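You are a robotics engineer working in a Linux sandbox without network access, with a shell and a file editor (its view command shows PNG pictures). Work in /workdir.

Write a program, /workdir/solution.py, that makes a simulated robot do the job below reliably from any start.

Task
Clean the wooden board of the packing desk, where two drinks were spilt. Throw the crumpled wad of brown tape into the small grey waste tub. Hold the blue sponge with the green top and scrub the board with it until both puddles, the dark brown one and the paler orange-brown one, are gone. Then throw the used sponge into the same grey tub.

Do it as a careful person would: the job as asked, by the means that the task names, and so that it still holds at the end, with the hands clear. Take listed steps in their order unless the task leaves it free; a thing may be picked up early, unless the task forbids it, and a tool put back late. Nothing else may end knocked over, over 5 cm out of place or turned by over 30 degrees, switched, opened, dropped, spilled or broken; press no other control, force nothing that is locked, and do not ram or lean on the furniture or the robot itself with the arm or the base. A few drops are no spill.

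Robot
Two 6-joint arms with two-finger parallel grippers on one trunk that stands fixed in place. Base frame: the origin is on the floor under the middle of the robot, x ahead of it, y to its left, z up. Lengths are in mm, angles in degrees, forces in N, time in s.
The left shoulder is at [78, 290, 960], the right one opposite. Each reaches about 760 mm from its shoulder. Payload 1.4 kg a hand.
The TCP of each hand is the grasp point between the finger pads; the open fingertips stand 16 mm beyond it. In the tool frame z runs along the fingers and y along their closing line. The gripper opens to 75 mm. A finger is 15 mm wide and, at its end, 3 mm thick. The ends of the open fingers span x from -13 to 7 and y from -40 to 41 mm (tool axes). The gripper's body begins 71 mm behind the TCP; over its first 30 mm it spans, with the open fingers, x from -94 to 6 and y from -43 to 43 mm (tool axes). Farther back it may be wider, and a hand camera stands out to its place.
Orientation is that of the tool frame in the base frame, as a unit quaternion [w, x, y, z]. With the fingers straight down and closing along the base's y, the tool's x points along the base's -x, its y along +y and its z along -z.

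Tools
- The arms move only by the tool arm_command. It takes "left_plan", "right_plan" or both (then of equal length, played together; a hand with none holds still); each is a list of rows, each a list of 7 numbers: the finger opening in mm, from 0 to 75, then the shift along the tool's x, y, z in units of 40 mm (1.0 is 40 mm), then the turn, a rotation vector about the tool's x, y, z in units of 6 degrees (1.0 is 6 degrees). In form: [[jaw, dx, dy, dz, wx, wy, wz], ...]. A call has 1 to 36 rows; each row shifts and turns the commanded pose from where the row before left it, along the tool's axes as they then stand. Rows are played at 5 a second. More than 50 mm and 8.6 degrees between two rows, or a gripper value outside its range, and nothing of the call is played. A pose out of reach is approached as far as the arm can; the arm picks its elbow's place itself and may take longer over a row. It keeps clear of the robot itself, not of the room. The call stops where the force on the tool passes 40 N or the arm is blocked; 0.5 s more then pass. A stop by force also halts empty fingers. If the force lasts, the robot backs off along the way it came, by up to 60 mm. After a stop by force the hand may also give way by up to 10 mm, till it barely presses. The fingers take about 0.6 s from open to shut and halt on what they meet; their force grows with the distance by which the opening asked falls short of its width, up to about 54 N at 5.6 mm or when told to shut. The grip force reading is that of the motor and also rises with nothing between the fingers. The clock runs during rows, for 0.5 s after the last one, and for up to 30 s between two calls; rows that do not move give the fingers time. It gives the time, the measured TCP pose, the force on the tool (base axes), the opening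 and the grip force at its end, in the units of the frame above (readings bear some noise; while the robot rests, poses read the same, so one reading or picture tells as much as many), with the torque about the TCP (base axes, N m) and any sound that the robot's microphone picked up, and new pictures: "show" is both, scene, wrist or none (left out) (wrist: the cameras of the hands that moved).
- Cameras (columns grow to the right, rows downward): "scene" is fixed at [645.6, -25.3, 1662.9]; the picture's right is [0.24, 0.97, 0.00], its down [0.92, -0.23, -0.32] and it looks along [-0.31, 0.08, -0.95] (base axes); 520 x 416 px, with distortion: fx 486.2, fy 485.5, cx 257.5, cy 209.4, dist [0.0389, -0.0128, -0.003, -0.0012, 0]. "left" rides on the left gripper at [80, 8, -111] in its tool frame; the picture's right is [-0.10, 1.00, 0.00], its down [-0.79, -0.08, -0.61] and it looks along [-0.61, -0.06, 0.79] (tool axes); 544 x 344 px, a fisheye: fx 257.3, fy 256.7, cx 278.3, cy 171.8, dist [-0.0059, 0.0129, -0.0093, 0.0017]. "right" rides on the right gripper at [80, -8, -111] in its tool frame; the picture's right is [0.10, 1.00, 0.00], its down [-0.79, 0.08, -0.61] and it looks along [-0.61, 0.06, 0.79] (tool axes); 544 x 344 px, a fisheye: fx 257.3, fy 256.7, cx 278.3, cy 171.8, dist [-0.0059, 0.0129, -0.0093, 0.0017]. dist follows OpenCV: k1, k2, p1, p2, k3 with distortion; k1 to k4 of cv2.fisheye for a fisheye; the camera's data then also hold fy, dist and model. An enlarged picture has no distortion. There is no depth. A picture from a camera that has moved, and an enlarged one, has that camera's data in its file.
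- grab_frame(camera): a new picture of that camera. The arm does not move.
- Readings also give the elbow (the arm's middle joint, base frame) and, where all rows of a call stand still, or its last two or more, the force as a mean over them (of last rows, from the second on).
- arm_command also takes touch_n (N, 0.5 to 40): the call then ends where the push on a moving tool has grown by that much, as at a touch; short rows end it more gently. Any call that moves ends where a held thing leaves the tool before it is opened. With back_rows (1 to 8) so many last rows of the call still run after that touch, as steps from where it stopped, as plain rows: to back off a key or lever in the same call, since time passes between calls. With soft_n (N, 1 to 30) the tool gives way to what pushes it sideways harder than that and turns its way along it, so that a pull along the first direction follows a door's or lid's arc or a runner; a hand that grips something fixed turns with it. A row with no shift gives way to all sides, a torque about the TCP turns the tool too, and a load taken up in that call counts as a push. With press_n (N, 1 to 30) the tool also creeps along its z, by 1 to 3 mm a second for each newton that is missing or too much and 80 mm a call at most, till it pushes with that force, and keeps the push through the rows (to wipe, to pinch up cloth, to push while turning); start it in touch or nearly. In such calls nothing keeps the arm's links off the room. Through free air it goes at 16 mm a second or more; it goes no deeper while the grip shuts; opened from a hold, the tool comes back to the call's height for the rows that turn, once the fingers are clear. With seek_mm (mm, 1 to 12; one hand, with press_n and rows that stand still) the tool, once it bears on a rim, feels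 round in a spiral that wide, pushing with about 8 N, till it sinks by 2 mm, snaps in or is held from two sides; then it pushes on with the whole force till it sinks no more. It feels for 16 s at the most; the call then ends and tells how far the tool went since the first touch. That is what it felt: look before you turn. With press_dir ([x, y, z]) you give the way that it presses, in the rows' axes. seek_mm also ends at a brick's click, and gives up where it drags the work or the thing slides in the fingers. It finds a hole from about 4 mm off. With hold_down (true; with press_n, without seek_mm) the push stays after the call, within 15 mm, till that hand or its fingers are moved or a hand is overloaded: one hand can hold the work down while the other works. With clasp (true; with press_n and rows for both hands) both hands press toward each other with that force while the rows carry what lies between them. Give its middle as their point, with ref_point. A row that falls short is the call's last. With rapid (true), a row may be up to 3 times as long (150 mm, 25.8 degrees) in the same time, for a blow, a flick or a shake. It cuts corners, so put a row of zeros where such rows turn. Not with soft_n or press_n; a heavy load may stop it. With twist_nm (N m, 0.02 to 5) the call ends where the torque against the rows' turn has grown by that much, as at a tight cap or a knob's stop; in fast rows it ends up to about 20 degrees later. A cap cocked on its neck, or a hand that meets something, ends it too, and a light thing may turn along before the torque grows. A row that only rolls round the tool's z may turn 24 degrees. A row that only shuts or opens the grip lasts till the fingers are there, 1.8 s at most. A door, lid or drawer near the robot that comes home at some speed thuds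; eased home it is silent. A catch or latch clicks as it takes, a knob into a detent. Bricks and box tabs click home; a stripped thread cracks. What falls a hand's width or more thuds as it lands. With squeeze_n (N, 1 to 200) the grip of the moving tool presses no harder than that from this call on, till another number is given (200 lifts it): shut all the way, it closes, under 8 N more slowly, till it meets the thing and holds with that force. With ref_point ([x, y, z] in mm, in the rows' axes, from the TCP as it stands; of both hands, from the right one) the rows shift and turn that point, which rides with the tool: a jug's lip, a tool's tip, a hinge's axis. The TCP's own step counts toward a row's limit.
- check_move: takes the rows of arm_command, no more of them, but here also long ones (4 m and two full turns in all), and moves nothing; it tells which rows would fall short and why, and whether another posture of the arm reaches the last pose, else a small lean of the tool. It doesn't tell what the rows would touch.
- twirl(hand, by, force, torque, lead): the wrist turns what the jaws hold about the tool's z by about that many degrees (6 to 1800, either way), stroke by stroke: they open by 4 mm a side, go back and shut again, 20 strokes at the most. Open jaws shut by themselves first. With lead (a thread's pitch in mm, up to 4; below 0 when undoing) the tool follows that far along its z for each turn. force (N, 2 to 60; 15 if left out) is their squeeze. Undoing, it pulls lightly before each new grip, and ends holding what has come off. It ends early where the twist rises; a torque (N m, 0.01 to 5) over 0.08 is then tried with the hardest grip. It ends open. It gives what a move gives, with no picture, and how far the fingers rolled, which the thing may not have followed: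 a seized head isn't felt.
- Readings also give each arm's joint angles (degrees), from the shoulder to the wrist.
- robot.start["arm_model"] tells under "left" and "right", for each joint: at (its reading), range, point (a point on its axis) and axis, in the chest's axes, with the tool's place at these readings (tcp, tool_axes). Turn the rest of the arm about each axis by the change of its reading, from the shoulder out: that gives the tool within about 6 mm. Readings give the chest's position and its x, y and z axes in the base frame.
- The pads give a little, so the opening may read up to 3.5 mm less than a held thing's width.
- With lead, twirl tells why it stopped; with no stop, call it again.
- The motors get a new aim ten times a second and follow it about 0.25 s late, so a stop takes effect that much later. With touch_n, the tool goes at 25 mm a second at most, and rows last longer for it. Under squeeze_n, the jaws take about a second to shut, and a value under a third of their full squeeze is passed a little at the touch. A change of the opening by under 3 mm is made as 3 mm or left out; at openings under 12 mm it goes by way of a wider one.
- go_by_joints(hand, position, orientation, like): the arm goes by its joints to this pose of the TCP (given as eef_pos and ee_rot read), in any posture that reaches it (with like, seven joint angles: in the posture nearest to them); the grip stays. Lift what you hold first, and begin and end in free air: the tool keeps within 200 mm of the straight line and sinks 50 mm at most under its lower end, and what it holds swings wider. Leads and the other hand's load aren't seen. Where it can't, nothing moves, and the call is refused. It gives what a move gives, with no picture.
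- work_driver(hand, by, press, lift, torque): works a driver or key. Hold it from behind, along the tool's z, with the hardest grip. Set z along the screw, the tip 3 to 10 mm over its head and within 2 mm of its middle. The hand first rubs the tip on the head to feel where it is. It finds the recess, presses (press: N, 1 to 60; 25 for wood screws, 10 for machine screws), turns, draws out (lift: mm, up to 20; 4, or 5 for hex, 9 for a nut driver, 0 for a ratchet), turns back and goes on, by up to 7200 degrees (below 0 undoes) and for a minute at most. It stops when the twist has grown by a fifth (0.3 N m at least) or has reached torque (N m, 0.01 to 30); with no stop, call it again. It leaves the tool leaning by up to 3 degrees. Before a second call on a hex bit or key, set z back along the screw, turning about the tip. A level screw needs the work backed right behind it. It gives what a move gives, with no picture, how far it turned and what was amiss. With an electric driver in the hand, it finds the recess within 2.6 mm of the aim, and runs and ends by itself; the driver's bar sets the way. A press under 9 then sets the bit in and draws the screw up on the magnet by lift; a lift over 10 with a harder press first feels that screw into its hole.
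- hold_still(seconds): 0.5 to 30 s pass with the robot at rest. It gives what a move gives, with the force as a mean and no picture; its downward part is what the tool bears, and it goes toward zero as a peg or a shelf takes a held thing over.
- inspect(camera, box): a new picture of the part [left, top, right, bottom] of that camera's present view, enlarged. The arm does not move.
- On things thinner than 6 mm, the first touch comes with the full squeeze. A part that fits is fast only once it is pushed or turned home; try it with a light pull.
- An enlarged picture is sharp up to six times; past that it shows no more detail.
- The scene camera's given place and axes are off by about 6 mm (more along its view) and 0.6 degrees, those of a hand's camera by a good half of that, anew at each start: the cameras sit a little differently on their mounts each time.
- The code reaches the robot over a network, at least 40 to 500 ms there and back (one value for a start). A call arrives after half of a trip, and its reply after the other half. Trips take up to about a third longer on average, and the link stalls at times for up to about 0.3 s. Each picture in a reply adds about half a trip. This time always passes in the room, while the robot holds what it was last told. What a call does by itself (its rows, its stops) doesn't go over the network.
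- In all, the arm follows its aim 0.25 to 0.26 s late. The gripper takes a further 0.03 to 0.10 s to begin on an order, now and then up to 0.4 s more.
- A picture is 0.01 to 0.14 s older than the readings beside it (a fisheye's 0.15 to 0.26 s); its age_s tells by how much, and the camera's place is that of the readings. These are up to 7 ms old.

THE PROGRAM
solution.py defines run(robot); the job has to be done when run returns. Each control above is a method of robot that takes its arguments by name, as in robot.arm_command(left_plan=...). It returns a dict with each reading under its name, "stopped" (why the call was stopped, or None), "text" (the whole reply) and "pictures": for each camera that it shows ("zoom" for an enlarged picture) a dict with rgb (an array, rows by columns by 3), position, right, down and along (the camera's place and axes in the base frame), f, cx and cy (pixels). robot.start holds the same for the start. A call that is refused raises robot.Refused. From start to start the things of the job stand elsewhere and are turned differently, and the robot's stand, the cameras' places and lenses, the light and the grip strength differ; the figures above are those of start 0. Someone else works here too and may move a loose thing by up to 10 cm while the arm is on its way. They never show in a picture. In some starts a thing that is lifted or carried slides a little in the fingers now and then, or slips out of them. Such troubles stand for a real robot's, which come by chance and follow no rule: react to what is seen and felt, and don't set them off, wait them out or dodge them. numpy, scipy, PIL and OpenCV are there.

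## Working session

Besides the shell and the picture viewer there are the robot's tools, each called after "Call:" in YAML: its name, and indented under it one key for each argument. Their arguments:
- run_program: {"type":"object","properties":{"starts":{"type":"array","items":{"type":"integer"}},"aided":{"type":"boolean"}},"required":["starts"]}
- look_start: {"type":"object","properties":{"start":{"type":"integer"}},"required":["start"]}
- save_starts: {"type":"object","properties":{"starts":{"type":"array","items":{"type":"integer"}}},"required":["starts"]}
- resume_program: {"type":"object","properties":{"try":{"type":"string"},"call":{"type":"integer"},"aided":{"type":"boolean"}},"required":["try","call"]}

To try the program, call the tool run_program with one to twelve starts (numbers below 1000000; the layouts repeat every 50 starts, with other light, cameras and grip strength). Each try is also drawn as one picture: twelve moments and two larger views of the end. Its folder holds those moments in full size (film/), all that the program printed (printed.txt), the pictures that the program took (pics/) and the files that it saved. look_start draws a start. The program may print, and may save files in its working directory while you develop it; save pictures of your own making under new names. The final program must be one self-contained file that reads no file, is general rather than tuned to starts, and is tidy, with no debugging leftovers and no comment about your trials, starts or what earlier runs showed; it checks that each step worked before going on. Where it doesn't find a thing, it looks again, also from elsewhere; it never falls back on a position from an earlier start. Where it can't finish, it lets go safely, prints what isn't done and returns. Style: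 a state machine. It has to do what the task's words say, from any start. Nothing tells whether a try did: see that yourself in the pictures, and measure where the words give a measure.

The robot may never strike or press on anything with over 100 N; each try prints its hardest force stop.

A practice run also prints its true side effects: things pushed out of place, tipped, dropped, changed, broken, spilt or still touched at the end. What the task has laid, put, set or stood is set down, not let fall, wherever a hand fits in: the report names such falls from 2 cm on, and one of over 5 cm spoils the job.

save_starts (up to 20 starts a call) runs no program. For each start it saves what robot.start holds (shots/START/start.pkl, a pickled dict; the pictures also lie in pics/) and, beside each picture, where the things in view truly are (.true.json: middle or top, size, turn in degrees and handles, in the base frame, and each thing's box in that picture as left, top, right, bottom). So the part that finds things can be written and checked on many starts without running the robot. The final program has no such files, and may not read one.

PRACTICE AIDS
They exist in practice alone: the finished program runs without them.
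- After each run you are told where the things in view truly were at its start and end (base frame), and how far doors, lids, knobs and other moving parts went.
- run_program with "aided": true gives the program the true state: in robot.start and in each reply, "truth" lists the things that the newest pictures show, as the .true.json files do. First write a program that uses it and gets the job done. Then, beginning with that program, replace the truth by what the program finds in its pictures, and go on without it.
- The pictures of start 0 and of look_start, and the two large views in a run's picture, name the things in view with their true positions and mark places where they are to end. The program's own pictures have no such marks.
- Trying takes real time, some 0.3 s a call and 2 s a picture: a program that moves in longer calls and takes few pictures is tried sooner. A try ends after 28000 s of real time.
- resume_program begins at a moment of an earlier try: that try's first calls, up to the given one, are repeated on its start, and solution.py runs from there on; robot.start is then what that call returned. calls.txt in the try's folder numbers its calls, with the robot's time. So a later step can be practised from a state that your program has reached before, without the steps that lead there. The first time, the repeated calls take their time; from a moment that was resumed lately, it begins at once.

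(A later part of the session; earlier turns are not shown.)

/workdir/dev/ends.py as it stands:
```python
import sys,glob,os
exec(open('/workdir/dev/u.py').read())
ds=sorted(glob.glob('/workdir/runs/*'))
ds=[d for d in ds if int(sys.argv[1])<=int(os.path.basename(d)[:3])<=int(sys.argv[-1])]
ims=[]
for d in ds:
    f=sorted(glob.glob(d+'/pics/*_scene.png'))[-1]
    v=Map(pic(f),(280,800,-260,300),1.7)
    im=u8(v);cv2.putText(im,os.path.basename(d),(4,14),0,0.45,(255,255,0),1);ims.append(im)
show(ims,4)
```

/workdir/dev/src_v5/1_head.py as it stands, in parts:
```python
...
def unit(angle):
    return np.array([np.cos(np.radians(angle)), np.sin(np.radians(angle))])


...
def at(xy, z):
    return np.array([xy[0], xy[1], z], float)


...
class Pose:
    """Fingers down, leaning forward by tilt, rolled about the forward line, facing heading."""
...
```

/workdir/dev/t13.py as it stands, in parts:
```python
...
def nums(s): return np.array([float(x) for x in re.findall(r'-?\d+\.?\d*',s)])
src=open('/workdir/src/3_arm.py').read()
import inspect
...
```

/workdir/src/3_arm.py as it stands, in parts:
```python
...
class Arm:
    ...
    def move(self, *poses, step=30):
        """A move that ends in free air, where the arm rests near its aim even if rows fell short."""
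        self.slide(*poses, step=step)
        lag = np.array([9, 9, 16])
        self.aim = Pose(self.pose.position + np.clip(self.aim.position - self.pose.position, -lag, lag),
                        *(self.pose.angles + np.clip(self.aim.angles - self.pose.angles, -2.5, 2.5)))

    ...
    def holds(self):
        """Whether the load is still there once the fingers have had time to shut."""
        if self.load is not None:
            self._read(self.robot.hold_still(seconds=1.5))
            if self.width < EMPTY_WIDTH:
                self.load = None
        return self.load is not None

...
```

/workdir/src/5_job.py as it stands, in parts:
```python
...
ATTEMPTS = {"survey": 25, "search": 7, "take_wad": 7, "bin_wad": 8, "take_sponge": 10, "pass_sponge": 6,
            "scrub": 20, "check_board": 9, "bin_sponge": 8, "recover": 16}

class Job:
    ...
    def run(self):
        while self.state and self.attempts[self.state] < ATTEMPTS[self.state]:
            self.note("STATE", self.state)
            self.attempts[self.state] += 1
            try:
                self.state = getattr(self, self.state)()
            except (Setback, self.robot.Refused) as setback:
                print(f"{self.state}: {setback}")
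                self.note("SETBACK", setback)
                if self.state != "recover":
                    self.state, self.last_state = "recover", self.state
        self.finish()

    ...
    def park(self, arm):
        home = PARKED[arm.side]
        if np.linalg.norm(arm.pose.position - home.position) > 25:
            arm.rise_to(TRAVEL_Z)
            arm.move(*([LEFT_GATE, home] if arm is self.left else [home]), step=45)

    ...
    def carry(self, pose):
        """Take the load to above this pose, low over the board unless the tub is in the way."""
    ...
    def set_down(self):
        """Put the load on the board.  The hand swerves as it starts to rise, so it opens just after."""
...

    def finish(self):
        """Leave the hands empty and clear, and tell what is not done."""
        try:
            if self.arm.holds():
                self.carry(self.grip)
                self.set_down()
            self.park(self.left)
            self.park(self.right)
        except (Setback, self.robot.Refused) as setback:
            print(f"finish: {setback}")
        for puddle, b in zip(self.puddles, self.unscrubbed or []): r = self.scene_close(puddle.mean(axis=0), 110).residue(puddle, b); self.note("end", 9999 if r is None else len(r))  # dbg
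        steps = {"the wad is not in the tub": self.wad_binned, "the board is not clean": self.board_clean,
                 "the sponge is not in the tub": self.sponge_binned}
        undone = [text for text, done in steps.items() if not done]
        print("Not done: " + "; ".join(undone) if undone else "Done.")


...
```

```bash
cd /workdir && python3 dev/ends.py 28 && cat runs/028_start18/log.txt | cut -c1-220 | head -150
```

```text
#0 t0 p0 STATE survey 
#3 t6 p1 survey Box([529.2 -36.9] yaw -57 foot 750.0) Box([413.5 115.9] yaw 52 foot 750.0) Box([399.4 -86.5] yaw -46 foot 750.0) <[352.7   4. ] [ 576.6 -184. ]> |r [ 267.7 -439.2  998.4] [-30.2  11.6  -0.1] w74.9 F[ 0.9 
#3 t6 p1 STATE take_wad 
#3 t6 p1 wad plan Pose([399.4 -86.5 770.5] [-44.8  25.    0. ]) 56.02 |r [ 267.7 -439.2  998.4] [-30.2  11.6  -0.1] w74.9 F[ 0.9  0.8 -0.4]
#5 t13 p2 wad seen Box([399.9 -57.5] yaw -40 foot 750.0) |r [380.1 -69.8 867. ] [-44.4  24.8   0.5] w56.1 F[-3.2 -3.6 -0.2] T:wad[401. -70. 760.]
   td [444.4 -39.5 771.1] 7.58 7.18 [-0.5  0.   0.9]
   td [444.6 -39.5 769.2] 13.28 7.18 [-2.4 -0.6  4.8]
#10 t19 p2 felt 1.74 |r [444.6 -39.5 769.2] [-44.8  25.    0.9] w0.0 F[-2.4 -0.6  4.8] T:wad[401. -70. 760.]
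#15 t26 p3 wad seen Box([398.  -56.8] yaw -42 foot 751.7) |r [401.2 -55.3 844.5] [-44.6  24.9   0.6] w56.4 F[ 0.9 -1.   1.2] T:wad[401. -70. 760.]
#17 t28 p4 wad seen Box([396.  -57.3] yaw -42 foot 751.7) |r [398.8 -57.2 807.6] [-44.7  24.7   0.6] w56.4 F[ 0.6 -0.3  2.2] T:wad[401. -70. 760.]
#19 t30 p4 down Pose([396.  -57.3 772.2] [-44.8  25.    0. ]) |r [398.  -56.6 772.6] [-44.6  24.9   0.6] w56.4 F[-0.6 -0.8  3.2] T:wad[401. -70. 760.]
#21 t33 p4 pressed |r [398.6 -56.4 769.5] [-44.6  24.8   0.7] w35.3 F[-2.7 -2.8  6.5] T:wad[401. -70. 760.]
#23 t35 p5 gripped |r [401.9 -53.1 769.4] [-44.6  25.1   1.9] w25.4 F[0.5 0.  4.5] T:wad[407. -64. 760.]
#23 t35 p5 STATE bin_wad 
#23 t35 p5 drop Pose([526.7  -6.8 841.5] [32.1 25.1  0. ]) |r [401.9 -53.1 769.4] [-44.6  25.1   1.9] w25.4 F[0.5 0.  4.5] T:wad[407. -64. 760.]
#27 t42 p6 release Pose([526.7  -6.8 841.5] [32.1 25.1  0. ]) |r [527.1  -6.  845. ] [31.8 25.9 -0.1] w25.4 F[0.4 1.5 1.3] T:wad[528. -14. 831.] T:tub[530. -27. 780.]
#30 t52 p6 let go |r [526.9  -6.5 888.6] [31.9 25.2  0.1] w0.0 F[3.8 1.7 1.1] T:wad[526. -19. 761.] T:tub[530. -27. 780.]
#30 t52 p6 STATE survey 
#33 t55 p8 in tub True False |r [ 269.5 -439.4  997.9] [-30.1  11.5  -0.2] w0.0 F[-2.1  2.6 -3.7]
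#33 t55 p8 survey Box([528.3 -37.9] yaw -57 foot 750.0) Box([413.5 115.9] yaw 52 foot 750.0) None <[352.7   4. ] [ 576.6 -184. ]> |r [ 269.5 -439.4  997.9] [-30.1  11.5  -0.2] w0.0 F[-2.1  2.6 -3.7]
#33 t55 p8 STATE take_sponge 
#37 t62 p11 sponge seen <Box([410.1 143. ] yaw 53 foot 790.8) m0.47 l1.7> |r [373.8  95.9 870.8] [50.8 44.7  0.1] w74.9 F[-3.4 -4.2  1.1] T:sponge[418. 131. 766.]
#39 t65 p12 sponge seen <Box([407.1 138.1] yaw 53 foot 789.2) m0.30 l0.9> |r [407.4 137.6 837.4] [52.6 45.7 -1. ] w74.9 F[ 0.2 -0.1  1.4] T:sponge[418. 131. 766.]
   td [403.3 134.8 785.5] 9.17 10.37 [-0.7 -2.   2.9]
   td [404.1 135.  777.9] 10.77 10.37 [-3.3 -4.1  3.2]
   td [404.  135.1 777.2] 17.67 10.37 [-2.7 -3.8  8.3]
#44 t70 p12 felt -4.66 Pose([402.8 133.2 793.9] [52.6 45.  -0.6]) |r [404.  135.1 777.2] [52.5 45.8 -0.7] w74.6 F[-2.7 -3.8  8.3] T:sponge[418. 131. 766.]
#47 t75 p12 down |r [403.2 133.5 787.8] [52.4 45.3 -0.7] w74.9 F[-1.5 -1.7  2. ] T:sponge[418. 131. 766.]
#49 t80 p13 gripped |r [406.1 135.2 789.4] [52.3 46.4 -0.6] w33.0 F[-4.3 -5.5  3.1] T:sponge[419. 133. 767.]
#49 t80 p13 STATE scrub 
#53 t84 p15 load located [-5.6 -1.9] [-7.  22.  10.6] |r [334.6  10.  817.2] [31.3 40.4 -1.2] w31.7 F[ 3.7  3.8 -2.1] T:sponge[350.   4. 793.]
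#56 t85 p17 load located [-0.9 -0. ] [-12.6  20.2  10.6] |r [331.8   7.8 816.3] [31.5 40.3 -1.2] w31.7 F[ 3.2  3.2 -2.5] T:sponge[347.   1. 792.]
   td [334.3  11.4 799.6] 5.58 5.40 [0.4 0.8 3.4]
   td [334.4  12.5 791.2] 7.48 5.40 [0.  1.2 3.8]
   td [335.8  13.4 786.7] 11.38 5.40 [0.6 1.2 5.3]
   td [336.7  13.6 784.8] 13.98 5.40 [-1.6 -1.3  7.6]
#61 t91 p17 down [352.7   4. ] Pose([346.6  18.5 789.4] [31.1 46.4 -0.6]) 12 [46.8 82.7] |r [336.7  13.6 784.8] [31.2 42.8 -0.3] w32.0 F[-1.6 -1.3  7.6] T:sponge[351.   8. 767.]
#64 t102 p18 rubbed 13.58 |r [351.3  10.9 784.4] [29.3 44.6 -1.8] w32.0 F[4.4 0.7 2.8] T:sponge[370.   2. 767.]
#66 t112 p18 rubbed 16.48 |r [342.1  30.7 787.3] [31.9 45.7  1.5] w31.7 F[1.6 5.8 1.1] T:sponge[358.  28. 767.]
#68 t122 p18 rubbed 13.58 |r [353.   12.3 784.4] [29.5 44.8 -1.5] w32.0 F[3.8 1.5 2.4] T:sponge[372.   4. 766.]
#70 t132 p18 rubbed 16.78 |r [342.   30.4 787.6] [31.8 45.6  1.5] w31.7 F[1.4 5.7 0.7] T:sponge[358.  28. 767.]
#71 t134 p18 STATE scrub 
#76 t140 p20 load located [1.9 4.6] [-13.6  20.2  10.6] |r [ 544.  -155.6  827.7] [-36.9  41.2  -0.1] w30.4 F[-0.5 -0.1  1.2] T:sponge[ 554. -167.  808.]
   td [ 545.4 -155.2  788.3] 9.35 7.60 [-0.9  0.   2.3]
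   td [ 546.7 -155.4  783.8] 17.25 7.60 [-1.1  0.9  5.9]
   td [ 547.4 -155.2  782. ] 19.95 7.60 [-4.1  0.7  6.1]
#80 t145 p20 down [ 576.6 -184. ] Pose([ 556.  -169.   789.4] [-37.3  46.4  -0.6]) 12 [45.2 49.5] |r [ 547.4 -155.2  782. ] [-37.2  41.8   0.3] w30.7 F[-4.1  0.7  6.1] T:sponge[ 556. -167.  767.]
#83 t155 p21 rubbed 20.65 |r [ 555.1 -163.3  782.7] [-38.3  43.7   0.9] w30.4 F[-0.8 -2.6  4.3] T:sponge[ 566. -179.  767.]
#85 t164 p21 rubbed 17.75 |r [ 551.8 -154.8  779.8] [-37.2  42.9   0.1] w30.7 F[5.7 4.4 5. ] T:sponge[ 560. -166.  766.]
#87 t173 p21 rubbed 21.35 |r [ 554.7 -164.3  783.4] [-38.2  43.5   0.7] w30.4 F[-0.7 -2.2  4.5] T:sponge[ 565. -180.  767.]
#89 t182 p21 rubbed 17.95 |r [ 550.5 -155.4  780. ] [-37.3  42.8  -0. ] w30.7 F[4.2 3.8 3.8] T:sponge[ 559. -167.  766.]
#90 t183 p21 STATE check_board 
#93 t188 p22 residue [352.7   4. ] 0  |r [ 575.4 -182.9  872.5] [12.3 45.6  0.2] w30.4 F[6.3 1.6 0.4] T:sponge[ 587. -183.  847.]
#96 t193 p23 residue [ 576.6 -184. ] 598 [ 581.8 -151. ] |r [408.  132.5 880.6] [50.9 46.8  0.1] w30.4 F[-6.5 -7.6  0.1] T:sponge[422. 131. 854.]
#96 t193 p23 STATE scrub 
#100 t199 p25 load located [-0.  -0.9] [-11.7  24.8  10.6] |r [ 559.3 -131.   828.3] [-13.5  41.7  -0.3] w30.4 F[2.4 1.9 2.4] T:sponge[ 571. -139.  806.]
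   td [ 562.9 -130.8  791.9] 14.80 8.50 [2.1 1.  3.6]
   td [ 566.4 -130.   789.6] 21.60 8.50 [0.5 0.2 6.2]
#103 t203 p25 down [ 581.8 -151. ] Pose([ 573.8 -137.9  789.4] [-14.   46.4  -0.6]) 12 [73.9 47.3] |r [ 566.4 -130.   789.6] [-13.9  43.2   0.7] w30.4 F[0.5 0.2 6.2] T:sponge[ 578. -138.  769.]
#106 t215 p26 rubbed 17.50 |r [ 576.2 -139.9  785.5] [-15.5  45.1   0.3] w30.4 F[6.4 1.1 1.9] T:sponge[ 590. -152.  767.]
#108 t226 p26 rubbed 19.40 |r [ 578.7 -126.2  787.4] [-14.5  45.5   2.3] w30.4 F[6.2 2.3 1.3] T:sponge[ 593. -134.  768.]
#110 t237 p26 rubbed 18.20 |r [ 577.7 -139.2  786.2] [-15.4  44.9   0.4] w30.4 F[9.3 0.8 0. ] T:sponge[ 592. -152.  767.]
#112 t248 p26 rubbed 19.20 |r [ 578.9 -126.9  787.2] [-14.5  45.5   2.3] w30.4 F[4.6 2.8 1.7] T:sponge[ 593. -135.  768.]
#113 t250 p26 STATE check_board 
#116 t253 p27 residue [352.7   4. ] 0  |r [ 575.9 -184.   869.4] [12.2 45.1  0.3] w30.4 F[ 4.7  1.3 -0.6] T:sponge[ 587. -184.  844.]
#119 t258 p28 residue [ 576.6 -184. ] 0  |r [407.8 132.3 880.3] [50.7 46.7  0.4] w30.4 F[-1.3 -2.3 -0.7] T:sponge[423. 130. 854.]
#119 t258 p28 STATE bin_sponge 
#119 t258 p28 drop Pose([511.7 -14.7 867. ] [-52.9  46.4  12. ]) |r [407.8 132.3 880.3] [50.7 46.7  0.4] w30.4 F[-1.3 -2.3 -0.7] T:sponge[423. 130. 854.]
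#122 t265 p29 TUB MOVED |r [511.9 -12.9 870.4] [-52.7  45.9  12.7] w30.4 F[-5.  -4.1  0.5] T:wad[518. -13. 761.] T:sponge[526. -30. 852.] T:tub[520. -21. 780.]
#125 t271 p30 STATE bin_sponge 
#125 t271 p30 drop Pose([507.3  -9.7 867.1] [118.3  46.4 -12. ]) |r [408.1 131.8 878.8] [51.  46.3  0.2] w30.4 F[-4.5 -5.8 -0.7] T:sponge[423. 130. 852.]
#129 t275 p32 load located [ 17.5 -15.8] [-11.7  23.9  10.6] |r [508.8  -9.  871.6] [118.3  46.  -12.5] w30.4 F[-6.  -1.2  0.9] T:wad[518. -13. 761.] T:sponge[505.  -3. 852.] T:tub[520. -21. 780.]
#132 t277 p34 load located [ 3.5 -0.9] [ 5.8  8.1 10.6] |r [525.5 -25.7 862.4] [118.4  45.8 -12.3] w30.4 F[-12.9  -2.4  -0.8] T:wad[518. -13. 761.] T:sponge[520. -20. 843.] T:tub[520. -21. 780.]
#132 t277 p34 release Pose([528.3 -26.4 867.1] [118.3  46.4 -12. ]) |r [525.5 -25.7 862.4] [118.4  45.8 -12.3] w30.4 F[-12.9  -2.4  -0.8] T:wad[518. -13. 761.] T:sponge[520. -20. 843.] T:tub[520. -21. 780.]
  !! 135 stopped in row 1 (right hand): the force on the tool passed its limit at 40 N (the readings are from after the stop); the commanded pose is now the measured one
#135 t283 p34 SETBACK the right arm stopped: stopped in row 1 (right hand): the force on the tool passed its limit at 40 N (the readings are from after the stop); the commanded pose is now the measured one |r [559.3 -12.
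#135 t283 p34 STATE recover 
  !! 137 right hand out of reach, approached as far as the arm can: row 4 (row 4: the arm can't take that pose from this posture; short by 6.0 mm and 0.0 degrees)
  !! 138 stopped in row 1 (right hand): the force on the tool passed its limit at 40 N (the readings are from after the stop); the commanded pose is now the measured one
#138 t286 p34 SETBACK the right arm stopped: stopped in row 1 (right hand): the force on the tool passed its limit at 40 N (the readings are from after the stop); the commanded pose is now the measured one |r [559.1 -12.
#138 t286 p34 STATE recover 
  !! 140 stopped in row 4 (right hand): the force on the tool passed its limit at 40 N (the readings are from after the stop); the commanded pose is now the measured one
  !! 140 right hand out of reach, approached as far as the arm can: row 4 (row 4: the arm can't take that pose from this posture; short by 6.0 mm and 0.0 degrees)
#140 t288 p34 SETBACK the right arm stopped: stopped in row 4 (right hand): the force on the tool passed its limit at 40 N (the readings are from after the stop); the commanded pose is now the measured one |r [557.9 -12.
#140 t288 p34 STATE recover 
  !! 142 right hand out of reach, approached as far as the arm can: row 4 (row 4: the arm can't take that pose from this posture; short by 5.0 mm and 0.0 degrees)
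  !! 143 stopped in row 1 (right hand): the force on the tool passed its limit at 40 N (the readings are from after the stop); the commanded pose is now the measured one
#143 t292 p34 SETBACK the right arm stopped: stopped in row 1 (right hand): the force on the tool passed its limit at 40 N (the readings are from after the stop); the commanded pose is now the measured one |r [555.4 -13.
#143 t292 p34 STATE recover 
  !! 145 stopped in row 5 (right hand): the force on the tool passed its limit at 40 N (the readings are from after the stop); the commanded pose is now the measured one
  !! 145 right hand out of reach, approached as far as the arm can: row 5 (row 5: the arm can't take that pose from this posture; short by 4.0 mm and 0.0 degrees)
#145 t294 p34 SETBACK the right arm stopped: stopped in row 5 (right hand): the force on the tool passed its limit at 40 N (the readings are from after the stop); the commanded pose is now the measured one |r [557.  -12.
#145 t294 p34 STATE recover 
  !! 147 stopped in row 6 (right hand): the force on the tool passed its limit at 40 N (the readings are from after the stop); the commanded pose is now the measured one
  !! 147 right hand out of reach, approached as far as the arm can: row 5 (row 5: the arm can't take that pose from this posture; short by 5.0 mm and 0.0 degrees)
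#147 t297 p34 SETBACK the right arm stopped: stopped in row 6 (right hand): the force on the tool passed its limit at 40 N (the readings are from after the stop); the commanded pose is now the measured one |r [555.3 -13.
#147 t297 p34 STATE recover 
  !! 149 stopped in row 4 (right hand): the force on the tool passed its limit at 40 N (the readings are from after the stop); the commanded pose is now the measured one
#149 t300 p34 SETBACK the right arm stopped: stopped in row 4 (right hand): the force on the tool passed its limit at 40 N (the readings are from after the stop); the commanded pose is now the measured one |r [552.1 -12.
#149 t300 p34 STATE recover 
  !! 151 stopped in row 5 (right hand): the force on the tool passed its limit at 40 N (the readings are from after the stop); the commanded pose is now the measured one
  !! 151 right hand out of reach, approached as far as the arm can: row 5 (row 5: the arm can't take that pose from this posture; short by 6.0 mm and 0.0 degrees)
#151 t302 p34 SETBACK the right arm stopped: stopped in row 5 (right hand): the force on the tool passed its limit at 40 N (the readings are from after the stop); the commanded pose is now the measured one |r [548.5 -14.
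#151 t302 p34 STATE recover 
  !! 153 stopped in row 8 (right hand): the force on the tool passed its limit at 40 N (the readings are from after the stop); the commanded pose is now the measured one
  !! 153 right hand out of reach, approached as far as the arm can: row 8 (row 8: the arm can't take that pose from this posture; short by 6.0 mm and 0.0 degrees)
#153 t305 p34 SETBACK the right arm stopped: stopped in row 8 (right hand): the force on the tool passed its limit at 40 N (the readings are from after the stop); the commanded pose is now the measured one |r [555.6 -11.
#153 t305 p34 STATE recover 
  !! 155 stopped in row 4 (right hand): the force on the tool passed its limit at 40 N (the readings are from after the stop); the commanded pose is now the measured one
#155 t308 p34 SETBACK the right arm stopped: stopped in row 4 (right hand): the force on the tool passed its limit at 40 N (the readings are from after the stop); the commanded pose is now the measured one |r [548.7 -15.
#155 t308 p34 STATE recover 
  !! 157 stopped in row 6 (right hand): the force on the tool passed its limit at 40 N (the readings are from after the stop); the commanded pose is now the measured one
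#157 t310 p34 SETBACK the right arm stopped: stopped in row 6 (right hand): the force on the tool passed its limit at 40 N (the readings are from after the stop); the commanded pose is now the measured one |r [550.4 -14.
#157 t310 p34 STATE recover 
  !! 159 stopped in row 5 (right hand): the force on the tool passed its limit at 40 N (the readings are from after the stop); the commanded pose is now the measured one
#159 t313 p34 SETBACK the right arm stopped: stopped in row 5 (right hand): the force on the tool passed its limit at 40 N (the readings are from after the stop); the commanded pose is now the measured one |r [545.1 -14.
#159 t313 p34 STATE recover 
  !! 161 stopped in row 6 (right hand): the force on the tool passed its limit at 40 N (the readings are from after the stop); the commanded pose is now the measured one
#161 t316 p34 SETBACK the right arm stopped: stopped in row 6 (right hand): the force on the tool passed its limit at 40 N (the readings are from after the stop); the commanded pose is now the measured one |r [551.  -14.
#161 t316 p34 STATE recover 
  !! 163 stopped in row 6 (right hand): the force on the tool passed its limit at 40 N (the readings are from after the stop); the commanded pose is now the measured one
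  !! 163 right hand out of reach, approached as far as the arm can: row 5 (row 5: the arm can't take that pose from this posture; short by 6.0 mm and 0.0 degrees)
#163 t319 p34 SETBACK the right arm stopped: stopped in row 6 (right hand): the force on the tool passed its limit at 40 N (the readings are from after the stop); the commanded pose is now the measured one |r [549.2 -13.
#163 t319 p34 STATE recover 
  !! 165 stopped in row 5 (right hand): the force on the tool passed its limit at 40 N (the readings are from after the stop); the commanded pose is now the measured one
#165 t321 p34 SETBACK the right arm stopped: stopped in row 5 (right hand): the force on the tool passed its limit at 40 N (the readings are from after the stop); the commanded pose is now the measured one |r [550.3 -12.
#165 t321 p34 STATE recover 
  !! 167 stopped in row 3 (right hand): the force on the tool passed its limit at 40 N (the readings are from after the stop); the commanded pose is now the measured one
#167 t324 p34 SETBACK the right arm stopped: stopped in row 3 (right hand): the force on the tool passed its limit at 40 N (the readings are from after the stop); the commanded pose is now the measured one |r [547.1 -14.
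#167 t324 p34 STATE recover 
  !! 169 stopped in row 8 (right hand): the force on the tool passed its limit at 40 N (the readings are from after the stop); the commanded pose is now the measured one
#169 t327 p34 SETBACK the right arm stopped: stopped in row 8 (right hand): the force on the tool passed its limit at 40 N (the readings are from after the stop); the commanded pose is now the measured one |r [552.9 -12.
  !! 170 stopped in row 3 (right hand): the force on the tool passed its limit at 40 N (the readings are from after the stop); the commanded pose is now the measured one
  !! 170 right hand out of reach, approached as far as the arm can: row 3 (row 3: the arm can't take that pose from this posture; short by 11.0 mm and 0.0 degrees)
#171 t328 p35 end 0 |r [552.5 -13.2 836.9] [118.5  46.6 -15.6] w74.9 F[ 9.6  3.4 -2.4] T:wad[505.  -3. 762.] T:sponge[526. -21. 781.] T:tub[521. -21. 780.]
#172 t328 p36 end 9999 |r [552.5 -13.2 836.9] [118.5  46.6 -15.6] w74.9 F[ 9.6  3.4 -2.4] T:wad[505.  -3. 762.] T:sponge[526. -21. 781.] T:tub[521. -21. 780.]
```

View /workdir/view/a.png

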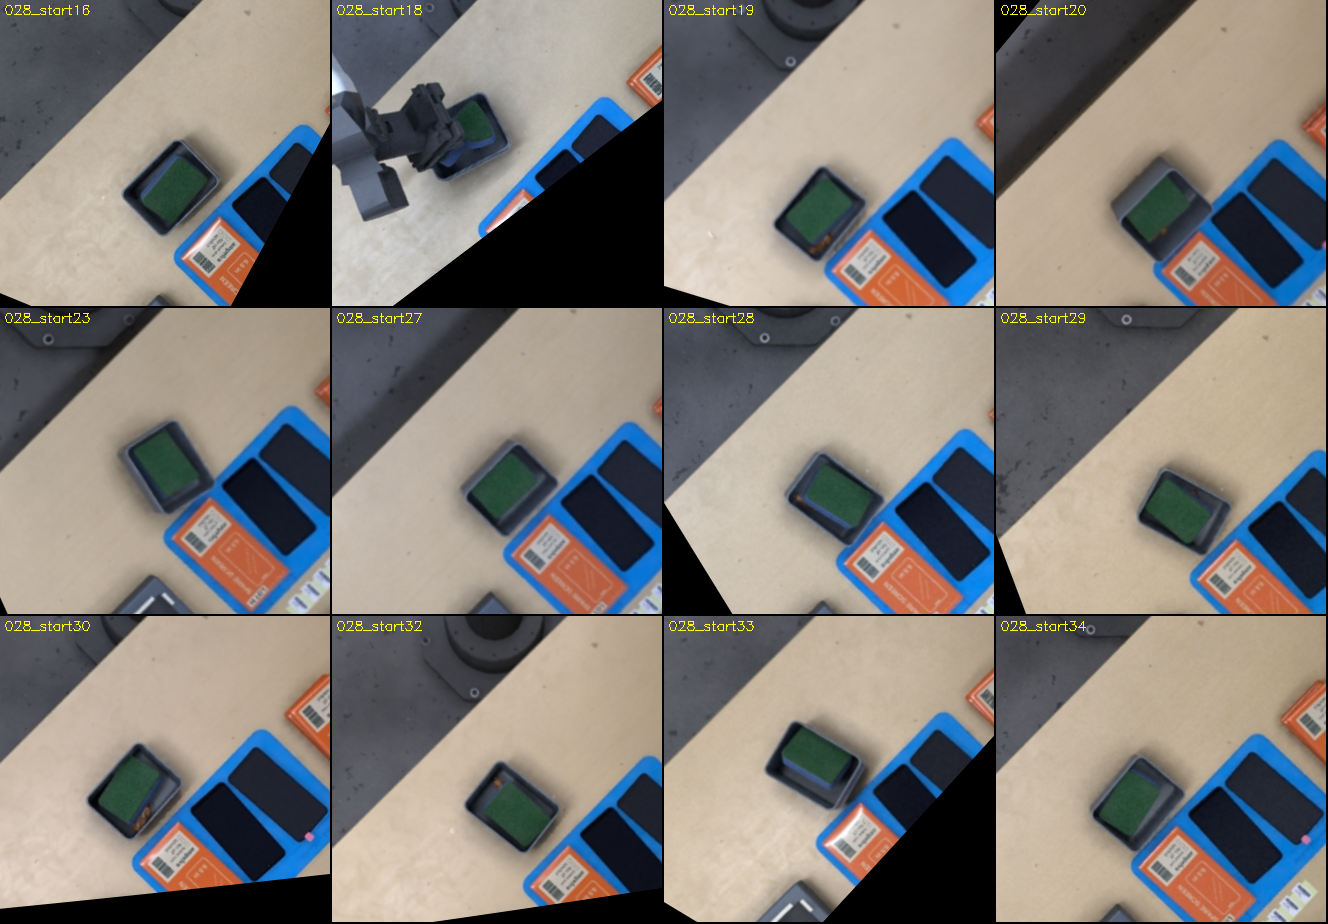

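```bash
cd /workdir && cp -r src dev/src_v6 && cat > dev/e1.py <<'EOF'
def sub(p, old, new):
    s = open(p).read(); assert s.count(old) == 1, (p, old, s.count(old)); open(p, 'w').write(s.replace(old, new))
J='src/5_job.py'; A='src/3_arm.py'
sub(J, '''"bin_sponge": 8, "recover": 16}''', '''"bin_sponge": 8, "recover": 16, "retreat": 5}''')
sub(J, '''                if self.state != "recover":
                    self.state, self.last_state = "recover", self.state
''', '''                if self.state in ("recover", "retreat"):
                    self.state = "retreat"
                else:
                    self.state, self.last_state = "recover", self.state
''')
sub(J, '''    def finish(self):
        """Leave the hands empty and clear, and tell what is not done."""
        try:
            if self.arm.holds():
                self.carry(self.grip)
                self.set_down()
            self.park(self.left)
            self.park(self.right)
        except (Setback, self.robot.Refused) as setback:
            print(f"finish: {setback}")
''', '''    def retreat(self):
        """The hand cannot rise straight, so it draws up toward the shoulder and turns to face outward."""
        pose = self.arm.pose
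        radial = self.arm.radial(pose.xy)
        self.arm.move(Pose(pose.position + at(-40 * unit(radial), 40), (pose.heading + radial) / 2, pose.tilt),
                      step=8)
        return "recover"

    def put_back(self):
        if self.arm.holds():
            self.carry(self.grip)
            self.set_down()

    def finish(self):
        """Leave the hands empty and clear, and tell what is not done."""
        for step in (self.put_back, lambda: self.park(self.left), lambda: self.park(self.right)):
            try:
                step()
            except (Setback, self.robot.Refused) as setback:
                print(f"finish: {setback}")
''')
EOF
python3 dev/e1.py && sh dev/build.sh && cat dev/s.py && ls runs | tail -5
```

```text
import sys,glob,re,os
ds=sorted(glob.glob('/workdir/runs/*'))
ds=ds[-int(sys.argv[1]):] if len(sys.argv)==2 else [d for d in ds if int(sys.argv[1])<=int(os.path.basename(d)[:3])<=int(sys.argv[2])]
short={'survey':'S','search':'SEARCH','take_wad':'tw','bin_wad':'bw','take_sponge':'ts','pass_sponge':'ps','scrub':'sc','check_board':'ck','bin_sponge':'bs','recover':'REC'}
for d in ds:
    if not os.path.exists(d+'/log.txt'): print(d,'no log'); continue
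    L=open(d+'/log.txt').read().split('\n'); o=[];x=[]
    for l in L:
        m=re.search(r'STATE (\w+)',l)
        if m: o.append(short.get(m[1],m[1]))
        if 'SETBACK' in l or 'MOVED' in l or ('!!' in l and 'thud' not in l): x.append(l.split('|')[0][:170])
        m=re.search(r'gripped.* w([\d.]+)',l)
        if m: o.append(f'w{float(m[1]):.0f}')
        m=re.search(r'residue \[.*?\] (\d+)',l)
        if m: o.append(f'r{m[1]}')
        if 'load located None' in l: o.append('?')
        m=re.search(r'p\d+ end (\d+)',l)
        if m: o.append(f'e{m[1]}')
    print(os.path.basename(d),' '.join(o))
    for l in x[:8]: print('      ',l)
    if len(x)>8: print('       ...',len(x))
028_start30
028_start32
028_start33
028_start34
029_start18
```

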